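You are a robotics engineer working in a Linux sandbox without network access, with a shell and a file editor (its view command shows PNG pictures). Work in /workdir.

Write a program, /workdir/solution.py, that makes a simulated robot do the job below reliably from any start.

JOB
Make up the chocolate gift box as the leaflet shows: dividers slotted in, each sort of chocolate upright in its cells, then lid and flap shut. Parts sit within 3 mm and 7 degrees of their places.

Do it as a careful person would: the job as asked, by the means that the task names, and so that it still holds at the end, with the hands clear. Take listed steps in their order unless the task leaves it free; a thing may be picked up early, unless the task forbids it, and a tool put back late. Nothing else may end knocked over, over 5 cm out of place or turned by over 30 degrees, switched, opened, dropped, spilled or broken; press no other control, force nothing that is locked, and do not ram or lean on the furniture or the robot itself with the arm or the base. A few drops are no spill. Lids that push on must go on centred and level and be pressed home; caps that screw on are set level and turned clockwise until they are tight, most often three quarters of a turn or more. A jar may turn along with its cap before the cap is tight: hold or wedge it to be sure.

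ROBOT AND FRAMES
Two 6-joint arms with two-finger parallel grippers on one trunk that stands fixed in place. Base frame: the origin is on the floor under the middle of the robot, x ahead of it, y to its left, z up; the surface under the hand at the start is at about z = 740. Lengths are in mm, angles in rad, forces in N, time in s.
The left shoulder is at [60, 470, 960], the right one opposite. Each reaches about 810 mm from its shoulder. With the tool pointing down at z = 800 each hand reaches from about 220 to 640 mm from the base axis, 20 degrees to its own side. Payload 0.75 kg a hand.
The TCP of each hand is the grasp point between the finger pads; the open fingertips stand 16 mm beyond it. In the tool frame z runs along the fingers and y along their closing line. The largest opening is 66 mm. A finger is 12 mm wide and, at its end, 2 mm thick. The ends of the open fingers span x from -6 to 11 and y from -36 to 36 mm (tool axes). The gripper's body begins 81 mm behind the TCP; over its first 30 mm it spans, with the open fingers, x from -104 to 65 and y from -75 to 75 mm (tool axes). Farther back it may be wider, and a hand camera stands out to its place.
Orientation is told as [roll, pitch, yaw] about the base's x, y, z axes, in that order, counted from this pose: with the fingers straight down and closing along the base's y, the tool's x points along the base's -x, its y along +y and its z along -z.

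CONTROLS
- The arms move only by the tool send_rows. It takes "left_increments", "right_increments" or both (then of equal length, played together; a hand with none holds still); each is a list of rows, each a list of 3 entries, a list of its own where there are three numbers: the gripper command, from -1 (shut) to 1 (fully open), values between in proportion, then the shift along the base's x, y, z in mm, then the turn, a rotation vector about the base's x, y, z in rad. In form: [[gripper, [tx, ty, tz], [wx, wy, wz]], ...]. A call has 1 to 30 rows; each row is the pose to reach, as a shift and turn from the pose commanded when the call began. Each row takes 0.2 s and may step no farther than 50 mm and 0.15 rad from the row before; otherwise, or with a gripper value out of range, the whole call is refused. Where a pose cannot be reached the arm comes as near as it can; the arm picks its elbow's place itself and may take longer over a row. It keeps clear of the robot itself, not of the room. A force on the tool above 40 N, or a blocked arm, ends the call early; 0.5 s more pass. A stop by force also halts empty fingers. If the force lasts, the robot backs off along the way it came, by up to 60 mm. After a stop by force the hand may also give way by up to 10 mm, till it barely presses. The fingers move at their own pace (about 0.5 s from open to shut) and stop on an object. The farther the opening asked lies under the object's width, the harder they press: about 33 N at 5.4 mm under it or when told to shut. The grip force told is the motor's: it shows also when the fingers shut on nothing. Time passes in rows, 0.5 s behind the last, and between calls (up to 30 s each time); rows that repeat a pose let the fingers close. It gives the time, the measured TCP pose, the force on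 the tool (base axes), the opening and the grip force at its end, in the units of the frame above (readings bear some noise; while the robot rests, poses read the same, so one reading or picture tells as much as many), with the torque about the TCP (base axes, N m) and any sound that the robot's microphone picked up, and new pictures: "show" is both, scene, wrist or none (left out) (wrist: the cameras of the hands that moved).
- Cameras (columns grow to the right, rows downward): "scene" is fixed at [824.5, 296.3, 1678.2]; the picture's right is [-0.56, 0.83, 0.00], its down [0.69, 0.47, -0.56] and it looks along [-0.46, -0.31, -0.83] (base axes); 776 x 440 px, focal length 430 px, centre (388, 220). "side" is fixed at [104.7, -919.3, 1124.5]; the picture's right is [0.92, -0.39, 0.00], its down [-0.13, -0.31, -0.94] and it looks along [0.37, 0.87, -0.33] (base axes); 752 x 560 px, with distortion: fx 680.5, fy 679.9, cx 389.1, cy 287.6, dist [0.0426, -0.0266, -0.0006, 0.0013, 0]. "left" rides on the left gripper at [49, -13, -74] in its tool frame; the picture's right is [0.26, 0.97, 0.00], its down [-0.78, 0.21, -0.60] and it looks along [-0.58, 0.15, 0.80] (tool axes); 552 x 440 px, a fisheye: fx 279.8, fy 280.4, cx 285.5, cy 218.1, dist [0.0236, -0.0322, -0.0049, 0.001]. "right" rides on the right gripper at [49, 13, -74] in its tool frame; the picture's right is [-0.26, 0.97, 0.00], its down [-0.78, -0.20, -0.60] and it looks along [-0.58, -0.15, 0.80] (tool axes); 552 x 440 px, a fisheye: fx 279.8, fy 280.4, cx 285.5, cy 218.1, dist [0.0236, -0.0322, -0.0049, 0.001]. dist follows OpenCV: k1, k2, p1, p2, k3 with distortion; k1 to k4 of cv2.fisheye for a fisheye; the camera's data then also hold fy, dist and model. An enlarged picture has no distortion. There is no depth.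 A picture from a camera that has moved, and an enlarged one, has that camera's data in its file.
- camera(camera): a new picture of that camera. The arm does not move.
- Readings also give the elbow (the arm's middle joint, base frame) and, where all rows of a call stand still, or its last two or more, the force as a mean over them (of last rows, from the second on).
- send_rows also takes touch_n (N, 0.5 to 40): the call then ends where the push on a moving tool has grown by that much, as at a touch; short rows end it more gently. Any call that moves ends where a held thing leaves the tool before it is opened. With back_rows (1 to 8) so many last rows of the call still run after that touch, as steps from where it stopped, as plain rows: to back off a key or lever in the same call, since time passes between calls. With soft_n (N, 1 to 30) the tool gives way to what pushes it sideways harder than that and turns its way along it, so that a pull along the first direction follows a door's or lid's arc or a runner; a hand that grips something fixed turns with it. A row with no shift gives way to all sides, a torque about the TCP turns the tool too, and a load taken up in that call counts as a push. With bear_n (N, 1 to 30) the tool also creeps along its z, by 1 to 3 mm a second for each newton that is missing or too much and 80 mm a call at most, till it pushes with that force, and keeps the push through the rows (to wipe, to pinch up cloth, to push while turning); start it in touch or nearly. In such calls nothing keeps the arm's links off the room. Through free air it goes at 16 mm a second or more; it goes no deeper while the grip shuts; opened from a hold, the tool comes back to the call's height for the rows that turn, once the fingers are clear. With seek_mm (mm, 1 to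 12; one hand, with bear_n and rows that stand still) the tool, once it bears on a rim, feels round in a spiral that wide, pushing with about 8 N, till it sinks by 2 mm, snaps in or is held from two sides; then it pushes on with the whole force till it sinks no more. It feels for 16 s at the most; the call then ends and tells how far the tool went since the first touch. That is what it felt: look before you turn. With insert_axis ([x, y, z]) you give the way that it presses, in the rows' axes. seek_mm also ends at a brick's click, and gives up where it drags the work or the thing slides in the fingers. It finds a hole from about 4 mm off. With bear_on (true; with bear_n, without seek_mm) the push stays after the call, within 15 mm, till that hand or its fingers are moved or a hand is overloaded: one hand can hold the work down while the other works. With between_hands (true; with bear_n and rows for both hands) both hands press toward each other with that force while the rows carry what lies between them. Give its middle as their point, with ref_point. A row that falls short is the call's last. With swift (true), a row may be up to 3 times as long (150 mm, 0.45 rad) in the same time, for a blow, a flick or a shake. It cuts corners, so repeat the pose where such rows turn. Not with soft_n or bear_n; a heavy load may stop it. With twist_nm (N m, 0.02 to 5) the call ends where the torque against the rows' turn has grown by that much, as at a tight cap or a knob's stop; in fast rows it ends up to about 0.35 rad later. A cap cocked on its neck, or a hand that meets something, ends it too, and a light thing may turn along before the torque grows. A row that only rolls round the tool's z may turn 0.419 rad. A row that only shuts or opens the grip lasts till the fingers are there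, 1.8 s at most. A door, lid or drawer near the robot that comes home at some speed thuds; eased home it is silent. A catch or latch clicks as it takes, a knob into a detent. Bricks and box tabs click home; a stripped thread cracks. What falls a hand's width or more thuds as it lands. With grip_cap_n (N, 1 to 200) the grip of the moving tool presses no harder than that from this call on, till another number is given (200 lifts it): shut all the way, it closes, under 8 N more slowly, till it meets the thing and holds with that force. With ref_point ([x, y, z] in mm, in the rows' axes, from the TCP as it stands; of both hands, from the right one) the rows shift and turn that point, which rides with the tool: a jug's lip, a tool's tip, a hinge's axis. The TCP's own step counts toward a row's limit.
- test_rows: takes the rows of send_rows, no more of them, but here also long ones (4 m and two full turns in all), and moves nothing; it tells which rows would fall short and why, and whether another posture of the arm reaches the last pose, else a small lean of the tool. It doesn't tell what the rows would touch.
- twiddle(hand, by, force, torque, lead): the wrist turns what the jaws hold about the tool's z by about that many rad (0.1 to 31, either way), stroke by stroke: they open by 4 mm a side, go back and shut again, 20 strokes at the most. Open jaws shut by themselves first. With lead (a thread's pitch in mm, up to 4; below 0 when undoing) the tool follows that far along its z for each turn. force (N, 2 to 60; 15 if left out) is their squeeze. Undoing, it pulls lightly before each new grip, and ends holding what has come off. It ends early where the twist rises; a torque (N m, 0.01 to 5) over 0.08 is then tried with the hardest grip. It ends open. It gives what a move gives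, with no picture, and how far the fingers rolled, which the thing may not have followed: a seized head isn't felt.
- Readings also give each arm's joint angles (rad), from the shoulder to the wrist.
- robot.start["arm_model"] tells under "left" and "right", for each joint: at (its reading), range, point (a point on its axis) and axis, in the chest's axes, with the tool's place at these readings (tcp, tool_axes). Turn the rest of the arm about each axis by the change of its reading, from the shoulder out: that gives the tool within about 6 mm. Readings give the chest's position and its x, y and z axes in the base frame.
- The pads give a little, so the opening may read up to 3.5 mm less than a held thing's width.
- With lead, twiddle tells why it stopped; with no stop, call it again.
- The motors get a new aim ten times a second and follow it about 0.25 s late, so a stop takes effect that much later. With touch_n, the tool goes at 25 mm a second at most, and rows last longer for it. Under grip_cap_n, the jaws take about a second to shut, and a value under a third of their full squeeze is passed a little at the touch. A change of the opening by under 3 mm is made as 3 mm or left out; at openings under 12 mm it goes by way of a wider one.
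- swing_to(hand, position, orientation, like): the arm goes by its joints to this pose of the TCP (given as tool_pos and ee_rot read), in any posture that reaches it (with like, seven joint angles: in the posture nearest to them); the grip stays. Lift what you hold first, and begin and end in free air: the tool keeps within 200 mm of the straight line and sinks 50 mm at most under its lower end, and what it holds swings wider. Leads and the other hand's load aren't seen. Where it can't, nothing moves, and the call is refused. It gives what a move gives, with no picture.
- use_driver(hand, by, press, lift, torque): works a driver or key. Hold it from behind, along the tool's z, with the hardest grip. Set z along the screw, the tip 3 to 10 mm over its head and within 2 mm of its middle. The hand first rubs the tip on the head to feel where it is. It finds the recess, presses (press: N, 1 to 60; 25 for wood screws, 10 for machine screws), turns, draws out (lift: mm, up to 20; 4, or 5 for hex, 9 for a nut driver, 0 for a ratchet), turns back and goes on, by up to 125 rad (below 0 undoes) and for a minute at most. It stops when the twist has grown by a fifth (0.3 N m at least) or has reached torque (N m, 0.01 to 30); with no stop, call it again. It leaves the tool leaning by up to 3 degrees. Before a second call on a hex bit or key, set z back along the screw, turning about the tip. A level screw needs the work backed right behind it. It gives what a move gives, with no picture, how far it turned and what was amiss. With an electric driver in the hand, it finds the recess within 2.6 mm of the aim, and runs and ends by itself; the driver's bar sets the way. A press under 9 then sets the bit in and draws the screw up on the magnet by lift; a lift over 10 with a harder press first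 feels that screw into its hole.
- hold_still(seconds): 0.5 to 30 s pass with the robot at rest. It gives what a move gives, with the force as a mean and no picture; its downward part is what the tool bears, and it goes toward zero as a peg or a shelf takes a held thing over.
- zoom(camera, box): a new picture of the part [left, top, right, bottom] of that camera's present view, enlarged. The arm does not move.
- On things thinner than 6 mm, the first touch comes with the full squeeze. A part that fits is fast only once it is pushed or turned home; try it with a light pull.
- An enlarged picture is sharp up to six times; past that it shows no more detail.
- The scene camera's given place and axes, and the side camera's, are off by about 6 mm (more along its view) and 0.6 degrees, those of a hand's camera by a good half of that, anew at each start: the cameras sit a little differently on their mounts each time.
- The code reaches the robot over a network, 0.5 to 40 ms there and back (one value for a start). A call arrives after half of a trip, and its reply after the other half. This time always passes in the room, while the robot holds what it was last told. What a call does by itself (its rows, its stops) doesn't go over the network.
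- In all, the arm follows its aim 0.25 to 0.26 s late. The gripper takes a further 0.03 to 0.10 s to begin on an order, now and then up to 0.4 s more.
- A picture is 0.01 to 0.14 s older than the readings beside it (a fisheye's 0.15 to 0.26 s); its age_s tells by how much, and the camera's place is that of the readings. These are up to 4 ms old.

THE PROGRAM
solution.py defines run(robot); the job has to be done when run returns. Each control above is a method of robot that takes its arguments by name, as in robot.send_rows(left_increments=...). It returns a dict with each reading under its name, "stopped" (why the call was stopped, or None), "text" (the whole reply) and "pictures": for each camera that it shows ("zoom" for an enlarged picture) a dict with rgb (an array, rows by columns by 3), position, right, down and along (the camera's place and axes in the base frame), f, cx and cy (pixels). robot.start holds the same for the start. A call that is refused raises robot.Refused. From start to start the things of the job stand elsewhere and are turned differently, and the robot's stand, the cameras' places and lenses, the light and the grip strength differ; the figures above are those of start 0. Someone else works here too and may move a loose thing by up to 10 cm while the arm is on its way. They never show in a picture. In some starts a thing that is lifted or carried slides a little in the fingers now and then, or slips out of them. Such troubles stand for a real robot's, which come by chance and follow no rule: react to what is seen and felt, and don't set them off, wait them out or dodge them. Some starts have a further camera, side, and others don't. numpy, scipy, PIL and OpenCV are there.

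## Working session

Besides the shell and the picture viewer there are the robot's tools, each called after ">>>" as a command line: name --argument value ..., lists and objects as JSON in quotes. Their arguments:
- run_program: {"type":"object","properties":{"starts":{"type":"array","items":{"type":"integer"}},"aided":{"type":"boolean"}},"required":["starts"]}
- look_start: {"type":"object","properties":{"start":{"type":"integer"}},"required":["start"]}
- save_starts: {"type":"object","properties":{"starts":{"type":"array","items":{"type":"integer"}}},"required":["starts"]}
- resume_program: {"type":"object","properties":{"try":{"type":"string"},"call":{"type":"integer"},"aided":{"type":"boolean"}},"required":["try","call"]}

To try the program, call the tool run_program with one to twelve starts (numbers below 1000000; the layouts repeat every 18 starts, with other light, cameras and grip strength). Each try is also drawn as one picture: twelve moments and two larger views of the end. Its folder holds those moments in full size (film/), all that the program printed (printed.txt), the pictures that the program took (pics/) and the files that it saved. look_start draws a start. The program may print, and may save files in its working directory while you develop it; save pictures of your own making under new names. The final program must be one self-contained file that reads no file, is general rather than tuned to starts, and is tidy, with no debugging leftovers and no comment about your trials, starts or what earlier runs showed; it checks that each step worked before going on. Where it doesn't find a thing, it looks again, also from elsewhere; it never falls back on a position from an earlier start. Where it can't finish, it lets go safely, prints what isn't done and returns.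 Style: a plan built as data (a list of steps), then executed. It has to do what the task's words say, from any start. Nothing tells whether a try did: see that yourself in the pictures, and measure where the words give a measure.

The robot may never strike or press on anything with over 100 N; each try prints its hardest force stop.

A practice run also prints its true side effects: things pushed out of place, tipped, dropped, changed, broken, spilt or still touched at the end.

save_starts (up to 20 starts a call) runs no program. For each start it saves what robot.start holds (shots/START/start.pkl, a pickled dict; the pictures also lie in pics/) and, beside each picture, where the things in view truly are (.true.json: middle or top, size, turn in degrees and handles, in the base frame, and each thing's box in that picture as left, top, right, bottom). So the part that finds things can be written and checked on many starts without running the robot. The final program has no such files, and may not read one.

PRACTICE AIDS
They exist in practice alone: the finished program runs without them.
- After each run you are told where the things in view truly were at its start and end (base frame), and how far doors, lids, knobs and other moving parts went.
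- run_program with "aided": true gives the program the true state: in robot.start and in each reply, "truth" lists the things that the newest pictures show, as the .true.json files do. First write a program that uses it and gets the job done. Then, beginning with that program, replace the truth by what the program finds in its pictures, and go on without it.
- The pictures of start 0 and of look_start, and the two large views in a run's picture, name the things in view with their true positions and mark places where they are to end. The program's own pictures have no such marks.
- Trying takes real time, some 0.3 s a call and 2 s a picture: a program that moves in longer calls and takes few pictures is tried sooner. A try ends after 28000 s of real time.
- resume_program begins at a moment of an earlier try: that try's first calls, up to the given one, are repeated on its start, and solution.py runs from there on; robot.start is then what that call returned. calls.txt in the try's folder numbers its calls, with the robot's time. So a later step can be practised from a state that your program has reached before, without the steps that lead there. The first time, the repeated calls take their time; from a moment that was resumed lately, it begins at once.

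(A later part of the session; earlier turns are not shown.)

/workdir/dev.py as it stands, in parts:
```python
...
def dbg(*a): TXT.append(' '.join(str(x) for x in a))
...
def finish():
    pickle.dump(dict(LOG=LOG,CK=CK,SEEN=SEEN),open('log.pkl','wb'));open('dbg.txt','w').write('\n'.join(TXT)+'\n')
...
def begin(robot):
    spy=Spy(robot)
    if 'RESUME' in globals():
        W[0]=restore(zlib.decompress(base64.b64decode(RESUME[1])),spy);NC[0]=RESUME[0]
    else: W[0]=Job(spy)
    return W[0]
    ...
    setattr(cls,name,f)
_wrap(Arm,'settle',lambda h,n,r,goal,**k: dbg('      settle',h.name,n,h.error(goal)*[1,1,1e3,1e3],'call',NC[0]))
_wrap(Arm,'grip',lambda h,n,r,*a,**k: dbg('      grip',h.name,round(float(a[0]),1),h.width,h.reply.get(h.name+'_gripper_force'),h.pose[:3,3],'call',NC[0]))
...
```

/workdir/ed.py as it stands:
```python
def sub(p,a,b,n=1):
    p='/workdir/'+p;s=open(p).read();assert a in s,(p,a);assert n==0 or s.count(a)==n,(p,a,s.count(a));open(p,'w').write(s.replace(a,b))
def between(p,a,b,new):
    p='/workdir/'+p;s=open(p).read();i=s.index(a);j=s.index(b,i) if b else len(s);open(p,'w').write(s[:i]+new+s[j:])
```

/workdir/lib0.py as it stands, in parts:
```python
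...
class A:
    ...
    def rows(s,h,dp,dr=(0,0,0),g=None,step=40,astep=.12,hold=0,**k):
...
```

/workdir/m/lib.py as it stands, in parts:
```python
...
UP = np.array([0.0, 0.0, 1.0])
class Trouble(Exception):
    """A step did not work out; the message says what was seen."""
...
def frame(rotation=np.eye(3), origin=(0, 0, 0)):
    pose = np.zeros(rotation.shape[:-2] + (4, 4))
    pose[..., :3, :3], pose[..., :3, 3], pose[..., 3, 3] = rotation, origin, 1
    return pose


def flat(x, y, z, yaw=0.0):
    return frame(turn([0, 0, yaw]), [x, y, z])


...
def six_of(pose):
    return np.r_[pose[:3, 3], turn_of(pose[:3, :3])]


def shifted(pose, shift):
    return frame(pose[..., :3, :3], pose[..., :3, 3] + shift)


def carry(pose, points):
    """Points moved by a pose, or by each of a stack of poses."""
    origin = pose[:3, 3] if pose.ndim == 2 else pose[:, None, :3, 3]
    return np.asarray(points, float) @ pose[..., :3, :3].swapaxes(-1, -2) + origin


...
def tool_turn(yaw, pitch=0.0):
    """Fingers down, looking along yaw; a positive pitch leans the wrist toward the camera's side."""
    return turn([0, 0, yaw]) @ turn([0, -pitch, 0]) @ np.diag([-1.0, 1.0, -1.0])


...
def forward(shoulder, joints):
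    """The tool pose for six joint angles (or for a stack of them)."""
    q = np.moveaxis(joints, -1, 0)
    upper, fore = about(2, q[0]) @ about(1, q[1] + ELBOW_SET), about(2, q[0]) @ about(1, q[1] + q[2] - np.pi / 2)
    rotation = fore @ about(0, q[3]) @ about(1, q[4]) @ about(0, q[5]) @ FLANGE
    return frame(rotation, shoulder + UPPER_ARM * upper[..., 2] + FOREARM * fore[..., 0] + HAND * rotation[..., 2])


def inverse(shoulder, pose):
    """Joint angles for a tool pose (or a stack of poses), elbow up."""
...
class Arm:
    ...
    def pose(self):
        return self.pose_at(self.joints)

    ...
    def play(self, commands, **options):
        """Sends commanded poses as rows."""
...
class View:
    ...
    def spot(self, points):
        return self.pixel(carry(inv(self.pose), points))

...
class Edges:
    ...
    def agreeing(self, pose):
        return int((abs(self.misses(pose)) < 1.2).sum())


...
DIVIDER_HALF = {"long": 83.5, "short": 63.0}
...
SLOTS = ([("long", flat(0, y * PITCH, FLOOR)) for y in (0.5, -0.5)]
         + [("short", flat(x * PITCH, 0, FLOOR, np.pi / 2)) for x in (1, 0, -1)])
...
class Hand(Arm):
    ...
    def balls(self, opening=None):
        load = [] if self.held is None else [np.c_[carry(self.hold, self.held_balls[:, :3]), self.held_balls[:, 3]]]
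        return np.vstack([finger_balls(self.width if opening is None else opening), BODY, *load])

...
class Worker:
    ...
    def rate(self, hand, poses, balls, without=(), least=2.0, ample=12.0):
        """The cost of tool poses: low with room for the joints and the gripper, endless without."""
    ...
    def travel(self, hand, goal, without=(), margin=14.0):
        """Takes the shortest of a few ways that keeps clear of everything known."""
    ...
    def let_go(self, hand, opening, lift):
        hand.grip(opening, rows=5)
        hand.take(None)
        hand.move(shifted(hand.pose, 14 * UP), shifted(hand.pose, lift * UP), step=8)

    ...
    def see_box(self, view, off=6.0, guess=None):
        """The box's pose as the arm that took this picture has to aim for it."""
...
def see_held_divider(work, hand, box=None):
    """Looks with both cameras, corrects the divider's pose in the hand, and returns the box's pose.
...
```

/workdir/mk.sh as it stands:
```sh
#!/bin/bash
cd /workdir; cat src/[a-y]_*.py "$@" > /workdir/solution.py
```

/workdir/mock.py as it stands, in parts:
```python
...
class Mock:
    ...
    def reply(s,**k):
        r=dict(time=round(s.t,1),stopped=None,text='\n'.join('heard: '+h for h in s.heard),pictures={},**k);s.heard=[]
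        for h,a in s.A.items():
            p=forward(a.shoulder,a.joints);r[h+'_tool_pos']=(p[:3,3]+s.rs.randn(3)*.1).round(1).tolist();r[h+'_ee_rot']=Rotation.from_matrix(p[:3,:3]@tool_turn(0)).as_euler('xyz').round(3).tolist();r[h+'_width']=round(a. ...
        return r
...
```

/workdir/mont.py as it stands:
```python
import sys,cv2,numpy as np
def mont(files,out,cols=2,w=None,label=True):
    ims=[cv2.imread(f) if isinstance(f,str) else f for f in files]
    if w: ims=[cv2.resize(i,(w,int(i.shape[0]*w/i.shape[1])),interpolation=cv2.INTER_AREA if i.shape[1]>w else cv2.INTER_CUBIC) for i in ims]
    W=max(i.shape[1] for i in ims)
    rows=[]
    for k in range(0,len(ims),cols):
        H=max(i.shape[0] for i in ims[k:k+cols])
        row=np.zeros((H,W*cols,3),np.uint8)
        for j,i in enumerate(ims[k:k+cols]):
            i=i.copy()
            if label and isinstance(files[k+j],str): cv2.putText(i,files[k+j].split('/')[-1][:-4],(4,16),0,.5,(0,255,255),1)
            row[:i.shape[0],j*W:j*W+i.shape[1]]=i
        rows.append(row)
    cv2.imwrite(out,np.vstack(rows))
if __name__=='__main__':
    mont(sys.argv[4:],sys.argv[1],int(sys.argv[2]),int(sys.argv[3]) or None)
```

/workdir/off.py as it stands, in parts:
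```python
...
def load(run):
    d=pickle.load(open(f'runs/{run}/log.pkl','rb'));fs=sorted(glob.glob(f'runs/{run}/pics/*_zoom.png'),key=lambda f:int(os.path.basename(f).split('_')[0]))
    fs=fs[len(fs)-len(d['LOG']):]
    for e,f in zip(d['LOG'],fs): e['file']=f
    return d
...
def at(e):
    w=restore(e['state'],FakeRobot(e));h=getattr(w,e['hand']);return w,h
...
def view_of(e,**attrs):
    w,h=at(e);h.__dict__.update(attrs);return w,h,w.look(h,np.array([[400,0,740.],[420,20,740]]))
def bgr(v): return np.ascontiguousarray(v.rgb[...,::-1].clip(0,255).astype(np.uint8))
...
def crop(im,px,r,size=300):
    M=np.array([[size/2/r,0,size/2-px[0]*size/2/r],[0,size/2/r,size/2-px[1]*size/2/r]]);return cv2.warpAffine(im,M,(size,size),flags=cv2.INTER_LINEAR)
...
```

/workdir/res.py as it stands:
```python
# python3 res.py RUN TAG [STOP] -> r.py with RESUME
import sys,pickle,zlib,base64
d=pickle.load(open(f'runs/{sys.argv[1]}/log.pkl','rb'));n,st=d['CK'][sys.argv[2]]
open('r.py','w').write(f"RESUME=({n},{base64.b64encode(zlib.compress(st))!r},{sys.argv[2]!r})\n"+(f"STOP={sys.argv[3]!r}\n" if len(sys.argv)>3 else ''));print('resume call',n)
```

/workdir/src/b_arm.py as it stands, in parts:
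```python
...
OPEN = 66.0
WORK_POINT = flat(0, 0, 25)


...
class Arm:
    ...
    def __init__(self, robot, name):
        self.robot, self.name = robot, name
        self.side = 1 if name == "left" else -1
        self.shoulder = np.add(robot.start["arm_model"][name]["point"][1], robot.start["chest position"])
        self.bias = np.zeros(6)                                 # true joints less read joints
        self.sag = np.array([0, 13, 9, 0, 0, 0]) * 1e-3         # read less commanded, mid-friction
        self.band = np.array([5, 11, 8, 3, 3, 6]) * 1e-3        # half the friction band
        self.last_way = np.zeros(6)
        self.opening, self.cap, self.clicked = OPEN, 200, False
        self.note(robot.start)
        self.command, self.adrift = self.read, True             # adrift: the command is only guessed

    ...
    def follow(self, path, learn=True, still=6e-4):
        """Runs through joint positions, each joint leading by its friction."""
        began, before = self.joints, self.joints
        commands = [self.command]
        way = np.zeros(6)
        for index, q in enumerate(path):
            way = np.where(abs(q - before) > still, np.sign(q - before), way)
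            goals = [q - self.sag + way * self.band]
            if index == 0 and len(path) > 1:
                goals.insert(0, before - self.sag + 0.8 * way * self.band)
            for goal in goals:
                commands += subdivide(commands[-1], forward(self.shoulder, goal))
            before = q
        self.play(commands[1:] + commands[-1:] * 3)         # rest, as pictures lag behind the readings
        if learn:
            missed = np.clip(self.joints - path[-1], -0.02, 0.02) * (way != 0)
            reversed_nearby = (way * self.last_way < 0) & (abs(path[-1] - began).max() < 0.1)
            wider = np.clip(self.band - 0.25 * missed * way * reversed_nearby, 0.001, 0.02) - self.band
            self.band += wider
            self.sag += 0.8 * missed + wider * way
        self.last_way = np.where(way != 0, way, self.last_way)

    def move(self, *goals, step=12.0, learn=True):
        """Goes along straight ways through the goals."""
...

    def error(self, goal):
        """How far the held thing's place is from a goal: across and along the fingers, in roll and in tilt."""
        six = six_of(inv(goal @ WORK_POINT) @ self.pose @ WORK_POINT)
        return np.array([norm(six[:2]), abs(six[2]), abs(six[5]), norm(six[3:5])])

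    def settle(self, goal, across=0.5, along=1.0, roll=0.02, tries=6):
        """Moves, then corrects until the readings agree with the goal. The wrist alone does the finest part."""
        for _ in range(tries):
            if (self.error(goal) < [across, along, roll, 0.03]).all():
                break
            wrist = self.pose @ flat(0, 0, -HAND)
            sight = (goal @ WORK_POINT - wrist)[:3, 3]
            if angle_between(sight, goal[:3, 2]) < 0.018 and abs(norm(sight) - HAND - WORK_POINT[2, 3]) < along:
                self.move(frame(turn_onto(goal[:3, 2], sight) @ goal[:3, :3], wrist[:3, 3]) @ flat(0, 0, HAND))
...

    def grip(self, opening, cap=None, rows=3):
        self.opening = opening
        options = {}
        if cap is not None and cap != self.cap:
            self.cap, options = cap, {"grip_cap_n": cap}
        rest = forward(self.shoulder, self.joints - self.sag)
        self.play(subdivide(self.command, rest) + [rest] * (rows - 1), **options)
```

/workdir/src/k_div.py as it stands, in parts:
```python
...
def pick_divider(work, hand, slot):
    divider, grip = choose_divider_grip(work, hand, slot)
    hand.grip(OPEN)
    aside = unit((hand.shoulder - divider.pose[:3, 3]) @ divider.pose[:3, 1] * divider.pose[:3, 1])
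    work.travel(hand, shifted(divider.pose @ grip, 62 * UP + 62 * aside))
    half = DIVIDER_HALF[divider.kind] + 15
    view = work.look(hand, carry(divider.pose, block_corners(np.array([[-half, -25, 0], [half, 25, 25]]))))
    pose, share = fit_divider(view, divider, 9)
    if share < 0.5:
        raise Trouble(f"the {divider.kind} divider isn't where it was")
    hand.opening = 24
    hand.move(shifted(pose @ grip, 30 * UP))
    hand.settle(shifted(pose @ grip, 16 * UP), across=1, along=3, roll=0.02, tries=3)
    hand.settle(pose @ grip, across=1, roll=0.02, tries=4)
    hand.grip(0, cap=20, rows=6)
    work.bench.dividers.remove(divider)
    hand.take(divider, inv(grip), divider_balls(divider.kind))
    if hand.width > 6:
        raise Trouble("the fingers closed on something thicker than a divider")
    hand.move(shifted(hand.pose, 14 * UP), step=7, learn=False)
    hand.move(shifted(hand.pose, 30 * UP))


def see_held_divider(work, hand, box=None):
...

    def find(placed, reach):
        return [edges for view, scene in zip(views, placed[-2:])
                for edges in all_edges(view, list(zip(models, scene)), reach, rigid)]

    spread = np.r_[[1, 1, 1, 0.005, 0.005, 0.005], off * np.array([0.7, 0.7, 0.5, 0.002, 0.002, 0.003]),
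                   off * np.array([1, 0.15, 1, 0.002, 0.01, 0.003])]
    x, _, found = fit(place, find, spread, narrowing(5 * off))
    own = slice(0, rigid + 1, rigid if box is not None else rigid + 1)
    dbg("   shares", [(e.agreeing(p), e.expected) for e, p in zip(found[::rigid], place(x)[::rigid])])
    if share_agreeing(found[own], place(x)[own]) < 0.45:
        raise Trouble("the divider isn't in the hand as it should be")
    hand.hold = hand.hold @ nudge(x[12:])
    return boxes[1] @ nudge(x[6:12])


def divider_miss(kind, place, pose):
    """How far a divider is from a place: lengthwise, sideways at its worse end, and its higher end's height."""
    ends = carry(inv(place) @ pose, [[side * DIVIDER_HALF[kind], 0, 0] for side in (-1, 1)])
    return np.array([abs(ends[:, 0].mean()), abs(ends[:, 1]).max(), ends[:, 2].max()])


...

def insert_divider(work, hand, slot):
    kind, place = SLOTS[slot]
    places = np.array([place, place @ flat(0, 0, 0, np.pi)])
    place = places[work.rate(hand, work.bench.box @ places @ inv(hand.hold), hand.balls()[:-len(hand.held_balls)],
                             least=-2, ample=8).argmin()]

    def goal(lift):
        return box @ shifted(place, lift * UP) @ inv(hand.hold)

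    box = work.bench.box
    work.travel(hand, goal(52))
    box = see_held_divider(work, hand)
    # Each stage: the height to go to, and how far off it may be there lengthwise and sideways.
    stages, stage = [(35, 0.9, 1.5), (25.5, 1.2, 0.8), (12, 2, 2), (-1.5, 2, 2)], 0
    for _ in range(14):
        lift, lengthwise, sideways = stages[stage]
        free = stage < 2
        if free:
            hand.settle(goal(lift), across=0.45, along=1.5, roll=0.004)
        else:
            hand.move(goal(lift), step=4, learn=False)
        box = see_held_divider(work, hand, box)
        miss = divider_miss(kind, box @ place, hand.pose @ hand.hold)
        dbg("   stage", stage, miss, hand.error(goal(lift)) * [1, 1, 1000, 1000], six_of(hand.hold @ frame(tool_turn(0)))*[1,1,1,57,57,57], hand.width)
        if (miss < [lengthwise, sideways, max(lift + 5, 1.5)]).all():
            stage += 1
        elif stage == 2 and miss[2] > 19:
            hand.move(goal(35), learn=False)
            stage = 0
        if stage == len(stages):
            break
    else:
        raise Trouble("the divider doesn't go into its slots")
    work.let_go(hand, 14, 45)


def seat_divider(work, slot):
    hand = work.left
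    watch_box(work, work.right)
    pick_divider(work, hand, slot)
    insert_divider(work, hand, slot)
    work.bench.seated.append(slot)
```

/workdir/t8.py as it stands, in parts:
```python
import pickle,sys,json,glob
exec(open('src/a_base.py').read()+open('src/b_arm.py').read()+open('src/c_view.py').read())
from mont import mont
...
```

View /workdir/v/a.png

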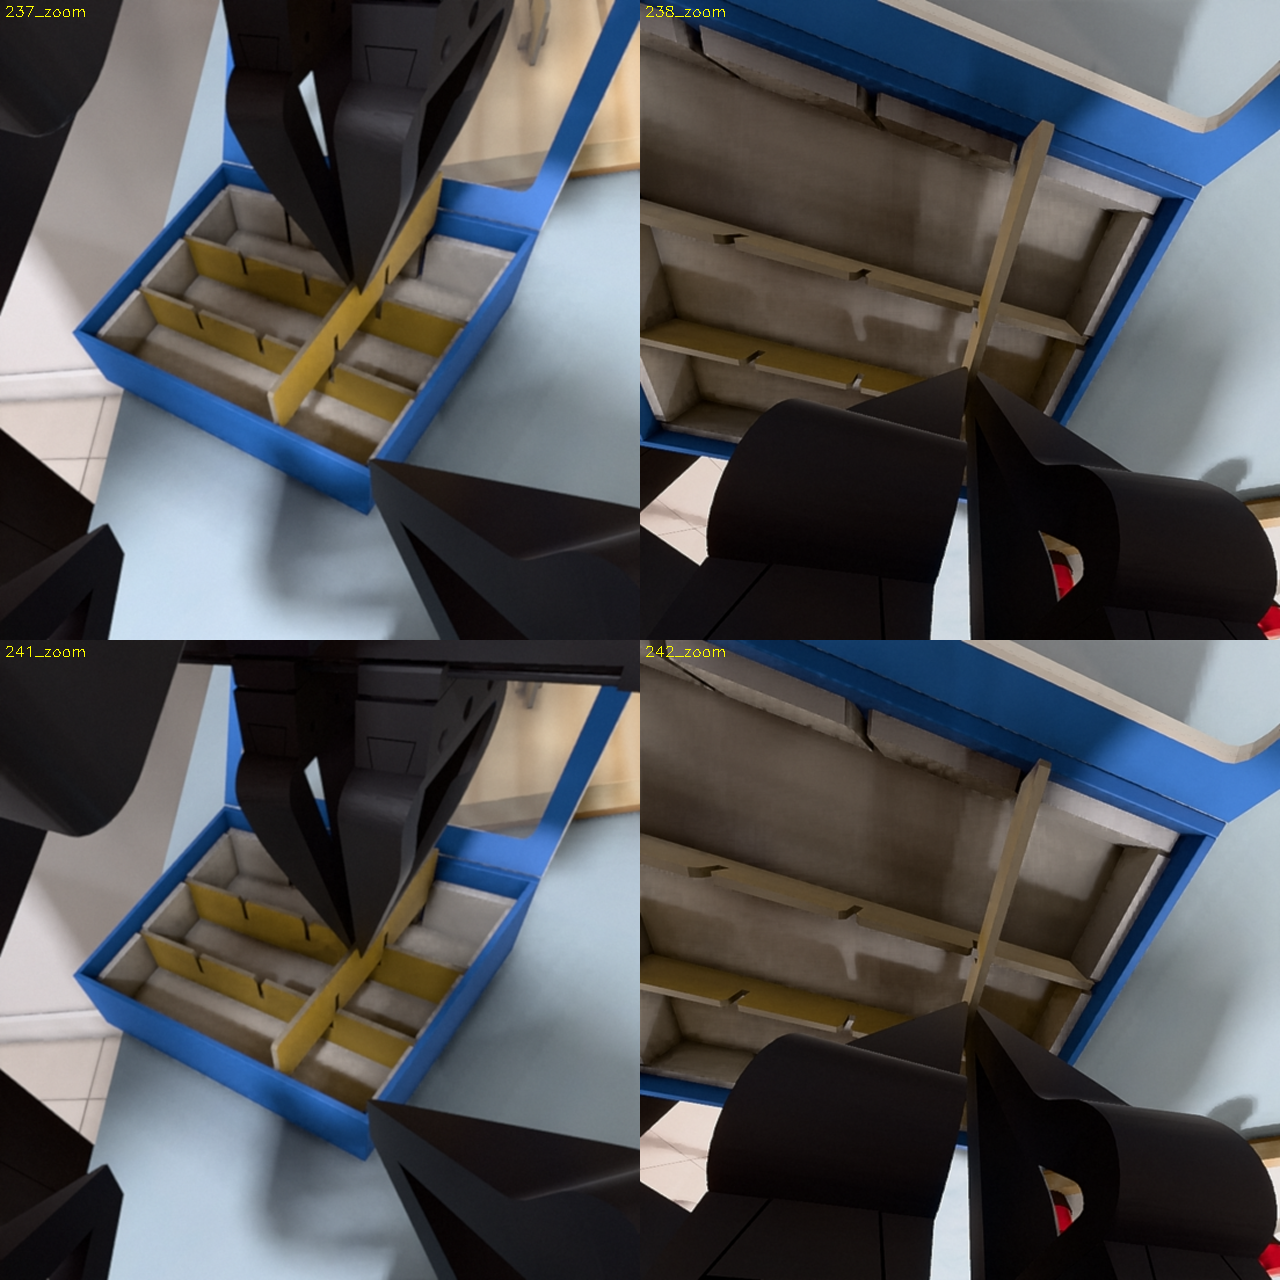

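```bash
cd /workdir && cat > t20.py <<'E'
import sys
exec(open('off.py').read())
np.set_printoptions(precision=2)
d=load(sys.argv[1]);L=d['LOG'];rows=[]
def lines(im,v,P,col):
    px=v.spot(np.array(P,float));cv2.polylines(im,[(px*S*16+ (S-1)*8).astype(np.int32)],False,col,1,cv2.LINE_AA,4)
S=3
for n in map(int,sys.argv[2:]):
    w,h=at(L[n+1]);_,_,v0=view_of(L[n]);_,_,v1=view_of(L[n+1]);vs=iter([v0,v1]);w.look_at_box=lambda h:next(vs)
    try: b=see_held_divider(w,h)
    except Trouble as t: print(t);continue
    D=h.pose@h.hold;print(TXT[-1],six_of(inv(b)@D)*[1,1,1,57,57,57]);b0=w.see_box(v0);ims=[]
    for v,B in((v0,b0),(v1,b)):
        im=cv2.resize(bgr(v),None,fx=S,fy=S,interpolation=cv2.INTER_CUBIC);im=(255*(im/255)**.7).astype(np.uint8);DD=B@inv(b)@D;H=DIVIDER_HALF[h.held.kind]
        for y in(-1.5,1.5): lines(im,v,carry(DD,[[-H,y,0],[H,y,0],[H,y,22],[-H,y,22],[-H,y,0]]),(255,0,255))
        for x in(-41,0,41):
            for s in(-1,1):
                for dx in(-1.7,1.7): lines(im,v,carry(B,[[x+dx,s*63.4,26.1],[x+dx,s*60.2,26.1],[x+dx,s*60.2,4]]),(0,255,0))
        for y in(-20.5,20.5):
            for s in(-1,1):
                for dy in(-1.7,1.7): lines(im,v,carry(B,[[s*83.6,y+dy,26.1],[s*80.4,y+dy,26.1],[s*80.4,y+dy,4]]),(0,255,0))
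        c=v.spot(carry(DD,[[0,0,11]]))[0] if v is v0 else v.spot(carry(h.pose,[[32,0,20]]))[0]
        ims.append(crop(im,c*S,400,800))
    rows.append(np.hstack(ims))
cv2.imwrite('v/a.png',np.vstack(rows))
E
python3 t20.py 025_start3 7
```

```text
   shares [(31, 50), (10, 40)] [ 41.67  -1.22  23.05  -2.34  -2.94 -89.19]
```

View /workdir/v/a.png

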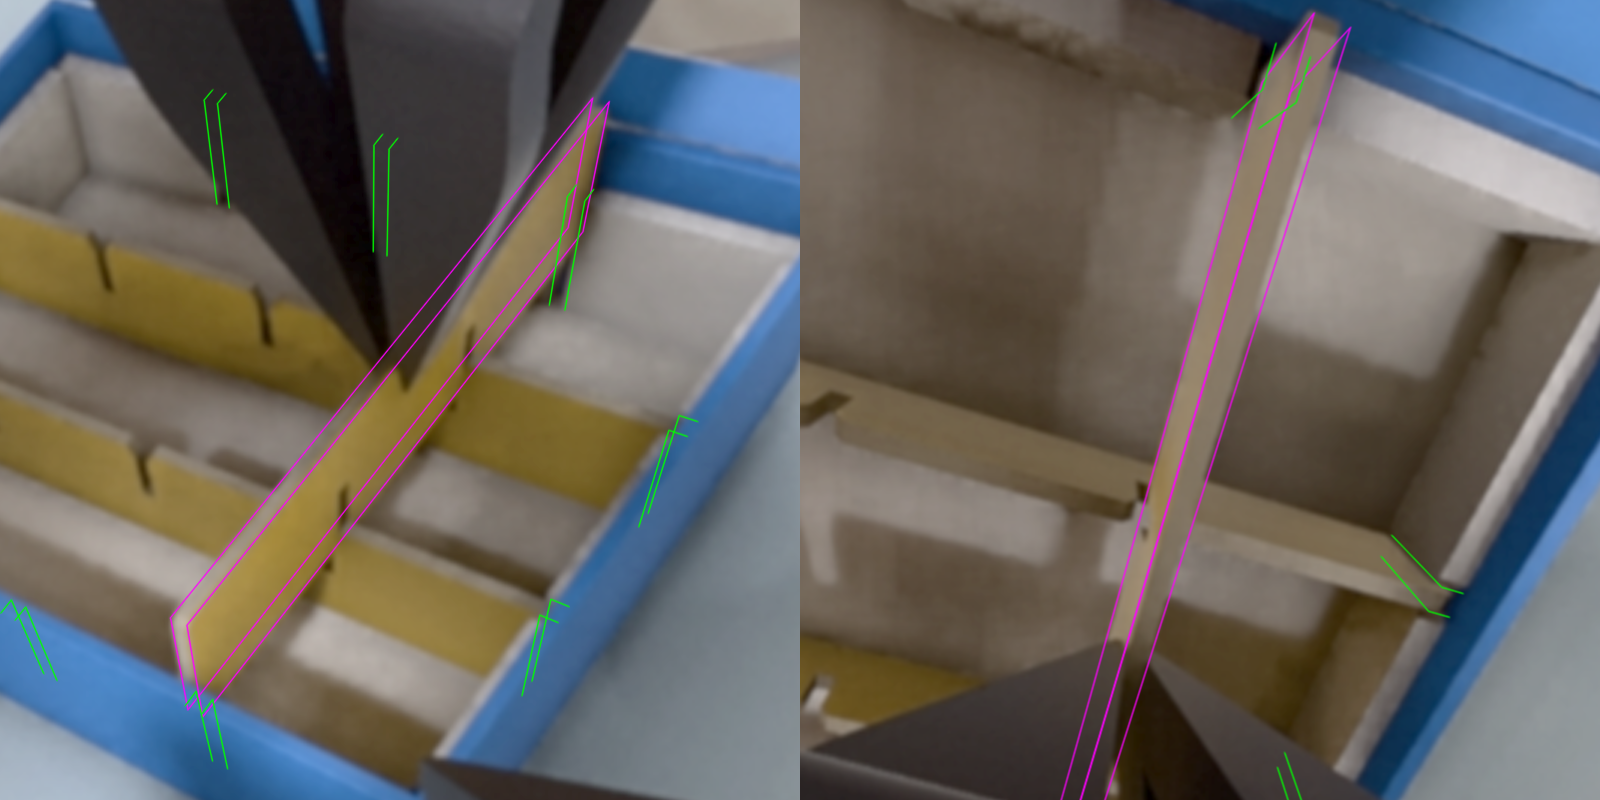

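```bash
cd /workdir && cat > e15.py <<'E'
Job=Worker
def run(robot):
    w=begin(robot);h=w.left;D={}
    try:
        w.travel(h,frame(tool_turn(1.05),[375,25,835]));q0=inverse(h.shoulder,h.command)
        def go(tag,qs,rest=3):
            h.play([forward(h.shoulder,q0+q) for q in list(qs)+[qs[-1]]*rest]);j=np.array(h.reply['left_joint angles'])
            D.setdefault(tag,[]).append((qs[-1]*1e3,(h.joints-q0)*1e3,j))
        B=np.array([5,13,9,4,4,5])*1e-3
        for a in np.r_[np.arange(0,3,.25),np.arange(3,-3,-.25),np.arange(-3,1,.25)]: go('ramp',[B*a])
        rs=np.random.RandomState(0)
        for k in range(12):
            t=rs.randn(6)*.004;go('dither',[t+B*a*(-1)**i for i,a in enumerate(np.linspace(2,0,14))])
        for k in range(12):
            t=rs.randn(6)*.004;go('same',[t-B*a for a in(3,3,3,2.5,2,1.5,1,.5,0)])
        for k in range(12):
            t=rs.randn(6)*.004;go('slowdither',[t+B*a*(-1)**(i//2) for i,a in enumerate(np.linspace(2,0,24))])
        pickle.dump(D,open('D.pkl','wb'))
    finally: finish()
E
python3 res.py 024_start3 div1 && ./mk.sh dev.py e15.py r.py
```

```text
resume call 168
```

>>> resume_program --try "024_start3" --call 168

```text
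start 3: the program ran to its end; ended at 530 s after 89 calls; force stops 0; side effects: none; picture: runs/026_start3/film.png
truly, at the start (base frame, mm): chocolate gift box middle [481.0, 5.0, 757.0], turned 111.0 degrees; long divider middle [594.0, 266.0, 766.0], turned -92.0 degrees; long divider middle [552.0, 268.0, 766.0], turned -92.0 degrees; short divider middle [510.0, 269.0, 766.0], turned -92.0 degrees; short divider middle [468.0, 271.0, 766.0], turned -92.0 degrees; short divider middle [426.0, 272.0, 766.0], turned -92.0 degrees; foiled chocolate middle [397.0, -148.0, 768.0], turned -178.0 degrees; star chocolate middle [499.0, -271.0, 767.0], turned 63.0 degrees; nut chocolate middle [360.0, -411.0, 752.0], turned 116.0 degrees; star chocolate middle [446.0, -157.0, 767.0], turned -104.0 degrees; nut chocolate middle [440.0, -241.0, 767.0], turned -76.0 degrees; foiled chocolate middle [558.0, -252.0, 768.0], turned -48.0 degrees; foiled chocolate middle [367.0, -311.0, 753.0], turned 113.0 degrees; nut chocolate middle [479.0, -350.0, 767.0], turned 162.0 degrees; star chocolate middle [650.0, -240.0, 753.0], turned 105.0 degrees; nut chocolate middle [618.0, -432.0, 753.0], turned -163.0 degrees
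truly, at the end (base frame, mm): chocolate gift box middle [340.0, 37.0, 757.0], turned -30.0 degrees; long divider middle [330.0, 19.0, 755.0], turned -30.0 degrees; long divider middle [350.0, 55.0, 755.0], turned -30.0 degrees; short divider middle [509.0, 269.0, 766.0], turned -92.0 degrees; short divider middle [467.0, 271.0, 766.0], turned -92.0 degrees; short divider middle [425.0, 272.0, 766.0], turned -92.0 degrees; foiled chocolate middle [397.0, -148.0, 768.0], turned -178.0 degrees; star chocolate middle [499.0, -271.0, 767.0], turned 63.0 degrees; nut chocolate middle [360.0, -411.0, 752.0], turned 116.0 degrees; star chocolate middle [446.0, -157.0, 767.0], turned -104.0 degrees; nut chocolate middle [440.0, -241.0, 767.0], turned -76.0 degrees; foiled chocolate middle [558.0, -252.0, 768.0], turned -48.0 degrees; foiled chocolate middle [367.0, -311.0, 753.0], turned 113.0 degrees; nut chocolate middle [479.0, -350.0, 767.0], turned 162.0 degrees; star chocolate middle [650.0, -240.0, 753.0], turned 105.0 degrees; nut chocolate middle [618.0, -432.0, 753.0], turned -163.0 degrees
```

```bash
cd /workdir && python3 - <<'E'
import pickle,numpy as np,glob,cv2
np.set_printoptions(precision=1,suppress=True,linewidth=170)
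f=sorted(glob.glob('runs/*/D.pkl'))[-1];print(f);D=pickle.load(open(f,'rb'))
im=np.full((800,1200,3),255,np.uint8);B=np.array([5,13,9,4,4,5])
for t,v in D.items():
    c=np.array([x[0] for x in v]);r=np.array([x[1] for x in v])
    if t=='ramp':
        for j in range(6):
            o=np.array([200+400*(j%3),200+400*(j//3)]);s=55/B[j];P=(o+np.c_[c[:,j],-(r[:,j]-r[:,j].mean())]*s).astype(np.int32)
            cv2.polylines(im,[P],False,(0,0,0),1,cv2.LINE_AA);[cv2.circle(im,tuple(map(int,p)),3,(0,0,255),-1) for p in P];cv2.putText(im,f'j{j+1} +-{3*B[j]}',tuple(map(int,o-170)),0,.6,(0,0,0))
            cv2.line(im,tuple(map(int,o+[-165,165])),tuple(map(int,o+[165,-165])),(200,200,200))
    else: print(t,'mean',(r-c).mean(0),'sd',(r-c).std(0))
cv2.imwrite('v/a.png',im)
E
```

```text
runs/026_start3/D.pkl
dither mean [ 0.9 22.6 16.8 -1.2 -4.3  1.4] sd [1.9 2.1 2.9 1.3 3.5 1.3]
same mean [-4.4  6.5  8.  -1.1 -4.1 -2.2] sd [1.  2.1 2.9 0.8 3.1 1.9]
slowdither mean [ 0.5 21.3 12.  -0.6 -2.2  2. ] sd [0.7 2.1 1.8 1.  4.3 2.1]
```

View /workdir/v/a.png

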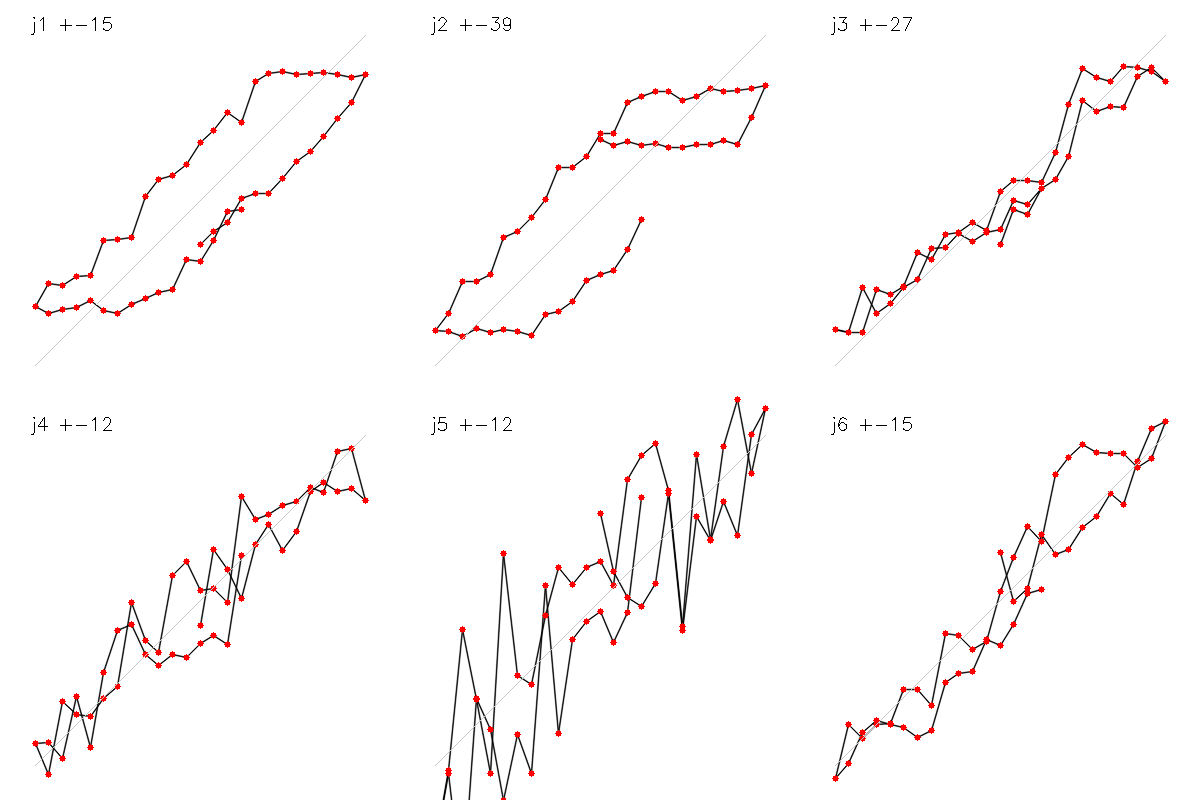

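```bash
cd /workdir && python3 - <<'E'
import pickle,numpy as np,glob,cv2
np.set_printoptions(precision=1,suppress=True,linewidth=170)
D=pickle.load(open('runs/026_start3/D.pkl','rb'))
for t,v in D.items():
    c=np.array([x[0] for x in v]);r=np.array([x[1] for x in v]);j=np.array([x[2] for x in v])[:,[0,1,3,4,5,6]]*1e3
    print(t,'inverse-direct sd',(r-j).std(0),(r+j).std(0),'direct-cmd sd',(j-c).std(0))
    if t=='ramp':
        for k in range(0,30): print(c[k],r[k]-r[0],j[k]-j[0])
E
```

```text
ramp inverse-direct sd [15.   1.   1.3 13.   1.2 18.9] [ 0.8 42.2 26.9  1.  17.1  0.8] direct-cmd sd [15.3 12.1  3.7 13.1  4.8 17.6]
[0. 0. 0. 0. 0. 0.] [0. 0. 0. 0. 0. 0.] [0. 0. 0. 0. 0. 0.]
[1.2 3.3 2.3 1.  1.  1.2] [ 1.2 -1.4  5.7  5.5 -4.2 -4.4] [-2. -1.  5. -5. -4.  3.]
[2.5 6.5 4.5 2.  2.  2.5] [ 2.  -0.4  5.   4.  -6.1 -3.2] [-2. -1.  7. -5. -9.  3.]
[3.8 9.8 6.8 3.  3.  3.8] [ 4.2 -1.5  9.1  1.9 -6.8  1.6] [-3. -1. 10. -2. -9. -2.]
[ 5. 13.  9.  4.  4.  5.] [ 4.6 -1.  10.7  5.9 -5.1 -0.1] [-3. -1. 14. -5. -7.  0.]
[ 6.2 16.2 11.3  5.   5.   6.2] [ 4.6 -1.9 14.4  7.3  1.5  0.3] [-5. -1. 15. -7.  0.  0.]
[ 7.5 19.5 13.5  6.   6.   7.5] [ 6.  -2.  23.6  5.5 -8.5  2.4] [-5. -1. 24. -7. -9. -2.]
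[ 8.8 22.8 15.8  7.   7.   8.8] [ 7.6 -1.2 21.7  6.9 -0.2  3.4] [-7. -1. 24. -7. -4. -4.]
[10. 26. 18.  8.  8. 10.] [ 8.4 -1.3 22.5  9.7 -2.   5.4] [-9. -1. 24. -9. -4. -6.]
[11.2 29.2 20.3  9.   9.  11.2] [ 9.8 -0.4 22.3 10.4  0.9  4.4] [-10.  -1.  24.  -9.  -2.  -6.]
[12.5 32.5 22.5 10.  10.  12.5] [11.5 -1.2 27.5  9.7 -1.6  8.3] [-12.   0.  26.  -9.  -2.  -9.]
[13.8 35.8 24.8 11.  11.  13.8] [12.9  5.2 29.  10.   5.8 11.3] [-14.   6.  29.  -9.   5. -13.]
[15. 39. 27. 12. 12. 15.] [15.4 12.8 26.7  9.1  7.6 12. ] [-16.  11.  29.  -9.   5. -13.]
[13.8 35.8 24.8 11.  11.  13.8] [15.1 12.  28.3 12.8  2.9  8.6] [-16.  11.  29. -12.   2. -11.]
[12.5 32.5 22.5 10.  10.  12.5] [15.4 11.5 28.9 12.7  8.3  7.8] [-16.  11.  29. -12.   7.  -9.]
[11.2 29.2 20.3  9.   9.  11.2] [15.6 11.3 29.1  9.7  4.8  9. ] [-16.  11.  29. -10.   5.  -9.]
[10. 26. 18.  8.  8. 10.] [15.5 12.  26.6 10.1 -1.9  9. ] [-16.  11.  28.  -9.  -4.  -9.]
[ 8.8 22.8 15.8  7.   7.   8.8] [15.4 10.1 27.3  9.   4.3  9.2] [-16.  11.  26.  -9.   5.  -9.]
[ 7.5 19.5 13.5  6.   6.   7.5] [15.7  9.1 28.7  8.7 -8.2  9.8] [-16.  11.  26.  -9.  -7.  -9.]
[ 6.2 16.2 11.3  5.   5.   6.2] [15.5 11.4 22.9  8.1  1.7  8.7] [-14.  11.  26.  -9.  -2.  -9.]
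[ 5. 13.  9.  4.  4.  5.] [14.8 11.3 15.1  7.7  5.1  7.1] [-14.   9.  17.  -9.   3.  -7.]
[3.8 9.8 6.8 3.  3.  3.8] [11.1 10.2 10.2  9.3  4.2  1.1] [-12.   9.  12.  -9.   2.  -4.]
[2.5 6.5 4.5 2.  2.  2.5] [12.   8.6 10.4  1.7  2.4  2.4] [-12.   7.  12.  -2.   0.  -2.]
[1.2 3.3 2.3 1.  1.  1.2] [10.4  1.4 10.4  2.7 -5.2 -0.4] [-10.   0.  12.  -3.  -5.   0.]
[0. 0. 0. 0. 0. 0.] [ 9.3  1.4  8.6  2.6 -3.5 -3.5] [-9.  0. 10. -3. -5.  3.]
[-1.2 -3.3 -2.3 -1.  -1.  -1.2] [ 7.3 -4.   2.2  4.7 -3.9 -8.1] [-7. -5.  3. -3. -5.  7.]
[-2.5 -6.5 -4.5 -2.  -2.  -2.5] [ 6.3 -6.8  3.7  3.6 -5.2 -8.8] [-5. -7.  3. -3. -5.  7.]
[-3.8 -9.8 -6.8 -3.  -3.  -3.8] [ 5.9 -6.6  2.  -2.  -3.9 -7.5] [-5. -7.  3.  4. -5.  7.]
[ -5. -13.  -9.  -4.  -4.  -5.] [  4.4 -14.3   1.6  -1.1  -7.4  -7.3] [ -3. -15.   1.   2.  -9.   7.]
[ -6.2 -16.2 -11.3  -5.   -5.   -6.2] [  0.7 -18.4  -2.5   1.7 -12.4 -13.9] [ -2. -19.   0.   0. -16.  12.]
dither inverse-direct sd [8.5 0.5 1.1 7.3 1.2 7.7] [ 0.6  5.  10.2  0.8 13.5  0.8] direct-cmd sd [9.1 2.2 2.7 7.7 3.9 7.6]
same inverse-direct sd [7.2 0.9 1.5 5.4 1.4 9.7] [ 0.8 10.   9.1  0.8  9.6  0.7] direct-cmd sd [7.3 1.7 2.  5.5 2.6 8.8]
slowdither inverse-direct sd [8.2 0.6 0.9 7.8 1.3 8.1] [ 0.8 10.2  5.5  0.8 12.4  1. ] direct-cmd sd [8.3 2.2 1.6 7.6 4.6 7.4]
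```

```bash
cd /workdir && python3 - <<'E'
from ed import *
between('src/b_arm.py',"    def error(self, goal):","    def grip(",'''    def error(self, goal):
        """How far the hand is from a pose: across the fingers, along them, and in angle."""
        six = six_of(inv(goal) @ self.pose)
        return np.array([norm(six[:2] + 20 * six[4:2:-1] * [1, -1]), abs(six[2]), norm(six[3:])])

    def settle(self, goal, across=1.0, along=1.5, angle=0.03, tries=4):
        """Moves, then corrects until the readings agree with the goal."""
        for _ in range(tries):
            if (self.error(goal) < [across, along, angle]).all():
                break
            self.move(goal)

''')
sub('src/b_arm.py',"WORK_POINT = flat(0, 0, 25)\n","")
sub('src/b_arm.py',"np.array([0, 13, 9, 0, 0, 0]) * 1e-3 ","np.array([0, 18, 11, 0, 0, 0]) * 1e-3")
sub('src/b_arm.py',"np.array([5, 11, 8, 3, 3, 6]) * 1e-3","np.array([5, 13, 6, 2, 2, 4]) * 1e-3")
sub('src/b_arm.py',"""self.band - 0.25 * missed * way * reversed_nearby, 0.001, 0.02) - self.band
            self.band += wider
            self.sag += 0.8 * missed + wider * way""","""self.band - 0.15 * missed * way * reversed_nearby, 0.001, 0.02) - self.band
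            self.band += wider
            self.sag += np.where(abs(missed) > 0.008, 0.8, [0.6, 0.6, 0.5, 0.5, 0.25, 0.5]) * missed""")
for f in('j_box','k_div','l_pack'):
    s=open(f'src/{f}.py').read();s=s.replace('roll=0','angle=0');open(f'src/{f}.py','w').write(s)
sub('dev.py',"h.error(goal)*[1,1,1e3,1e3]","h.error(goal)*[1,1,1e3]")
sub('src/k_div.py',"    hand.grip(OPEN)\n    aside","    hand.opening = 18\n    aside")
sub('src/k_div.py',"62 * UP + 62 * aside","62 * UP + 68 * aside")
between('src/k_div.py',"    hand.opening = 24\n","    hand.grip(0, cap=20",'''    hand.move(shifted(pose @ grip, 30 * UP))
    hand.settle(shifted(pose @ grip, 16 * UP), across=1.5, along=3, tries=3)
    hand.settle(pose @ grip, angle=0.02)
''')
between('src/k_div.py',"    own = slice(","    hand.hold = hand.hold @",'''    dbg("   shares", [(e.agreeing(p), e.expected) for e, p in zip(found[::rigid], place(x)[::rigid])])
    if hand.width < 0.6 or found[0].agreeing(place(x)[0]) < 0.4 * found[0].expected:
        raise Trouble("the divider isn't in the hand as it should be")
''')
between('src/k_div.py',"def insert_divider","def seat_divider",'''def insert_divider(work, hand, slot):
    """Lowers a divider past the rim and then into its slots, swaying so that the chamfers catch it."""
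    kind, place = SLOTS[slot]
    places = np.array([place, place @ flat(0, 0, 0, np.pi)])
    place = places[work.rate(hand, work.bench.box @ places @ inv(hand.hold), hand.balls()[:-len(hand.held_balls)],
                             least=-2, ample=8).argmin()]

    def goal(lift, lengthwise=0.0, sideways=0.0, twist=0.0):
        return box @ place @ flat(lengthwise, sideways, lift, twist / DIVIDER_HALF[kind]) @ inv(hand.hold)

    def sway_down(lifts, lengthwise, sideways):
        beats = 2 * np.pi * np.arange(len(lifts))[:, None] / [4, 4, 7]
        sways = np.sin(beats) * [lengthwise, sideways, 0.7 * sideways]
        hand.move(*(goal(lift, *sway) for lift, sway in zip(lifts, sways)), goal(lifts[-1]), learn=False)

    box = work.bench.box
    work.travel(hand, goal(52))
    box, tries = see_held_divider(work, hand), 0
    for _ in range(12):
        lengthwise, sideways, height = divider_miss(kind, box @ place, hand.pose @ hand.hold)
        dbg("   miss", np.array([lengthwise, sideways, height]), six_of(hand.hold @ frame(tool_turn(0)))*[1,1,1,57,57,57], hand.width)
        if height < 19.5:
            break
        if height > 42 or (height > 29 and (lengthwise > 2.5 or height < 32)):
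            hand.settle(goal(35), angle=0.012)
        elif height > 29:
            sway_down(np.r_[np.linspace(33, 28, 8), 26], 1.0, 0)
        elif height < 23.5 or sideways > 2.5:
            hand.settle(goal(26), across=1.5, angle=0.015, tries=2)
        else:
            sway_down(np.r_[np.linspace(24.5, 18, 14), 16, 14], 0, min(1.2 + 0.5 * tries, 2.5))
            tries += 1
        box = see_held_divider(work, hand, box)
    else:
        raise Trouble("the divider doesn't go into its slots")
    sway_down(np.linspace(13, -2, 12), 0, 0.5)
    dbg("   down", divider_miss(kind, box @ place, hand.pose @ hand.hold))
    work.let_go(hand, 12, 45)


''')
sub('src/l_pack.py',"across=0.5, along=0.8, angle=0.05, tries=6","across=0.7, along=1.0, angle=0.05, tries=6")
E
python3 res.py 024_start3 div1 choc3; ./mk.sh dev.py e13.py r.py
```

```text
resume call 168
```

>>> resume_program --try "024_start3" --call 168 --aided true

```text
start 3: the program ran to its end; ended at 499 s after 102 calls; force stops 0; side effects: chocolates sweet is still touched; picture: runs/027_start3/film.png
truly, at the start (base frame, mm): chocolate gift box middle [481.0, 5.0, 757.0], turned 111.0 degrees; long divider middle [594.0, 266.0, 766.0], turned -92.0 degrees; long divider middle [552.0, 268.0, 766.0], turned -92.0 degrees; short divider middle [510.0, 269.0, 766.0], turned -92.0 degrees; short divider middle [468.0, 271.0, 766.0], turned -92.0 degrees; short divider middle [426.0, 272.0, 766.0], turned -92.0 degrees; foiled chocolate middle [397.0, -148.0, 768.0], turned -178.0 degrees; star chocolate middle [499.0, -271.0, 767.0], turned 63.0 degrees; nut chocolate middle [360.0, -411.0, 752.0], turned 116.0 degrees; star chocolate middle [446.0, -157.0, 767.0],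 turned -104.0 degrees; nut chocolate middle [440.0, -241.0, 767.0], turned -76.0 degrees; foiled chocolate middle [558.0, -252.0, 768.0], turned -48.0 degrees; foiled chocolate middle [367.0, -311.0, 753.0], turned 113.0 degrees; nut chocolate middle [479.0, -350.0, 767.0], turned 162.0 degrees; star chocolate middle [650.0, -240.0, 753.0], turned 105.0 degrees; nut chocolate middle [618.0, -432.0, 753.0], turned -163.0 degrees
truly, at the end (base frame, mm): chocolate gift box middle [343.0, 38.0, 757.0], turned -28.0 degrees; long divider middle [333.0, 20.0, 755.0], turned -28.0 degrees; long divider middle [352.0, 56.0, 755.0], turned -28.0 degrees; short divider middle [307.0, 57.0, 755.0], turned -118.0 degrees; short divider middle [343.0, 38.0, 755.0], turned 62.0 degrees; short divider middle [379.0, 19.0, 755.0], turned 62.0 degrees; foiled chocolate middle [308.0, 104.0, 760.0], turned -72.0 degrees; star chocolate middle [499.0, -271.0, 767.0], turned 63.0 degrees; nut chocolate middle [360.0, -411.0, 752.0], turned 116.0 degrees; star chocolate middle [446.0, -157.0, 767.0], turned -104.0 degrees; nut chocolate middle [440.0, -241.0, 767.0], turned -76.0 degrees; foiled chocolate middle [558.0, -252.0, 768.0], turned -48.0 degrees; foiled chocolate middle [367.0, -311.0, 753.0], turned 113.0 degrees; nut chocolate middle [479.0, -350.0, 767.0], turned 162.0 degrees; star chocolate middle [650.0, -240.0, 753.0], turned 105.0 degrees; nut chocolate middle [618.0, -432.0, 753.0], turned -163.0 degrees
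choc1 the box isn't where it was ['pack_chocolate', 'set_in_cell', 'see_box']
```

```bash
cd /workdir && cat runs/027_start3/dbg.txt
```

```text
      grip right 66.0 66.1 0.0 [ 364.7 -118.9  840.2] call 169
      settle left 1 [1.3 1.2 8.9] call 175
      settle left 3 [0.7 0.5 2.6] call 178
      grip left 0.0 1.4 25.9 [429.6 274.8 786. ] call 179
   shares [(59, 71), (22, 43)]
   miss [ 0.3  9.2 49.1] [-1.9 -0.2 29.7 -0.1 -0.7 -0.1] 1.4
      settle left 2 [0.2 0.  4.2] call 187
   shares [(46, 63), (15, 44)]
   miss [ 0.   0.8 34.7] [-1.7 -0.3 30.4 -0.1 -0.6  0.1] 1.4
   shares [(41, 60), (15, 43)]
   miss [ 0.8  0.7 24.9] [-1.7 -0.2 30.5 -0.1 -0.4  0.1] 1.4
   shares [(19, 41), (5, 37)]
   miss [ 0.1  1.3 13.5] [-1.8 -0.1 29.7 -0.2 -0.7  0.2] 1.4
   down [0.9 1.3 0.4]
      grip left 12.0 12.5 0.1 [380.1  15.7 771.8] call 197
== div2 call 198 pic 9 t 357.8 real 58 cpu 3
      grip right 66.0 66.1 0.1 [ 357.6 -116.   834.7] call 199
      settle left 1 [1.2 0.4 5.7] call 205
      settle left 1 [0.4 0.7 2.7] call 206
      grip left 0.0 1.4 21.3 [471.8 273.5 785.8] call 207
   shares [(65, 79), (13, 44)]
   miss [ 3.   0.9 50.7] [-2.  -0.1 28.8 -0.4 -0.6 -0.3] 1.4
      settle left 1 [0.3 0.5 4.4] call 214
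   shares [(66, 74), (11, 43)]
   miss [ 0.4  0.5 34.8] [-2.  -0.2 29.  -0.5 -0.5 -0.2] 1.4
   shares [(57, 68), (6, 43)]
   miss [ 1.   0.9 25.5] [-1.8 -0.3 29.2 -0.4 -0.4 -0.1] 1.4
   shares [(45, 49), (1, 38)]
   miss [ 0.6  0.5 14.3] [-2.2 -0.1 29.1 -0.4 -0.   0. ] 1.4
   down [0.2 1.4 0.7]
      grip left 12.0 11.6 0.1 [345.4  37.  772.3] call 224
== div3 call 225 pic 18 t 411.0 real 113 cpu 6
      grip right 66.0 66.1 0.0 [ 372.7 -118.5  837.5] call 226
      settle left 1 [0.3 0.4 2. ] call 231
      settle left 1 [0.9 0.5 3.1] call 232
      grip left 0.0 1.4 26.2 [513.5 268.1 784.4] call 233
   shares [(81, 96), (6, 40)]
   miss [ 5.4  8.2 53.1] [ -2.5  -0.2  28.4  -0.7   1.4 178.9] 1.4
      settle left 4 [0.6 1.6 1.6] call 242
   shares [(71, 96), (8, 43)]
   miss [ 0.6  0.7 36.4] [ -2.2  -0.2  28.8  -0.8   1.5 179. ] 1.4
   shares [(69, 81), (6, 43)]
   miss [ 0.   0.6 25.5] [  -1.8   -0.3   29.2    0.7   -1.4 -179. ] 1.4
   shares [(58, 65), (1, 38)]
   miss [ 0.2  0.4 13.8] [  -1.8   -0.4   29.1    0.7   -1.3 -178.8] 1.4
   down [ 0.   0.  -0.2]
      grip left 12.0 12.5 0.0 [310.7  56.1 772.1] call 252
== div4 call 253 pic 27 t 462.5 real 165 cpu 9
   see foil [ 402.4 -148.3  769.3] [-0.  0.  1.] 3.7419292086011637 3.6 ('right', np.float64(-15.0), 44)
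      settle right 2 [1.5 0.5 5.6] call 259
      settle right 3 [0.8 0.4 6.8] call 262
      grip right 0.0 26.1 6.3 [ 398.7 -146.6  790.1] call 263
   hold [0.9 0.3 1.4] [-15.  -15.7] 0.99 1
   hold [-0.5 -0.3  1.4] [-15.7 -15.1] 0.96 1
      settle right 1 [0.9 1.4 9.2] call 268
   hold [-9.4  2.4 -5.6] [-15.1  28.8] 0.7 5
```

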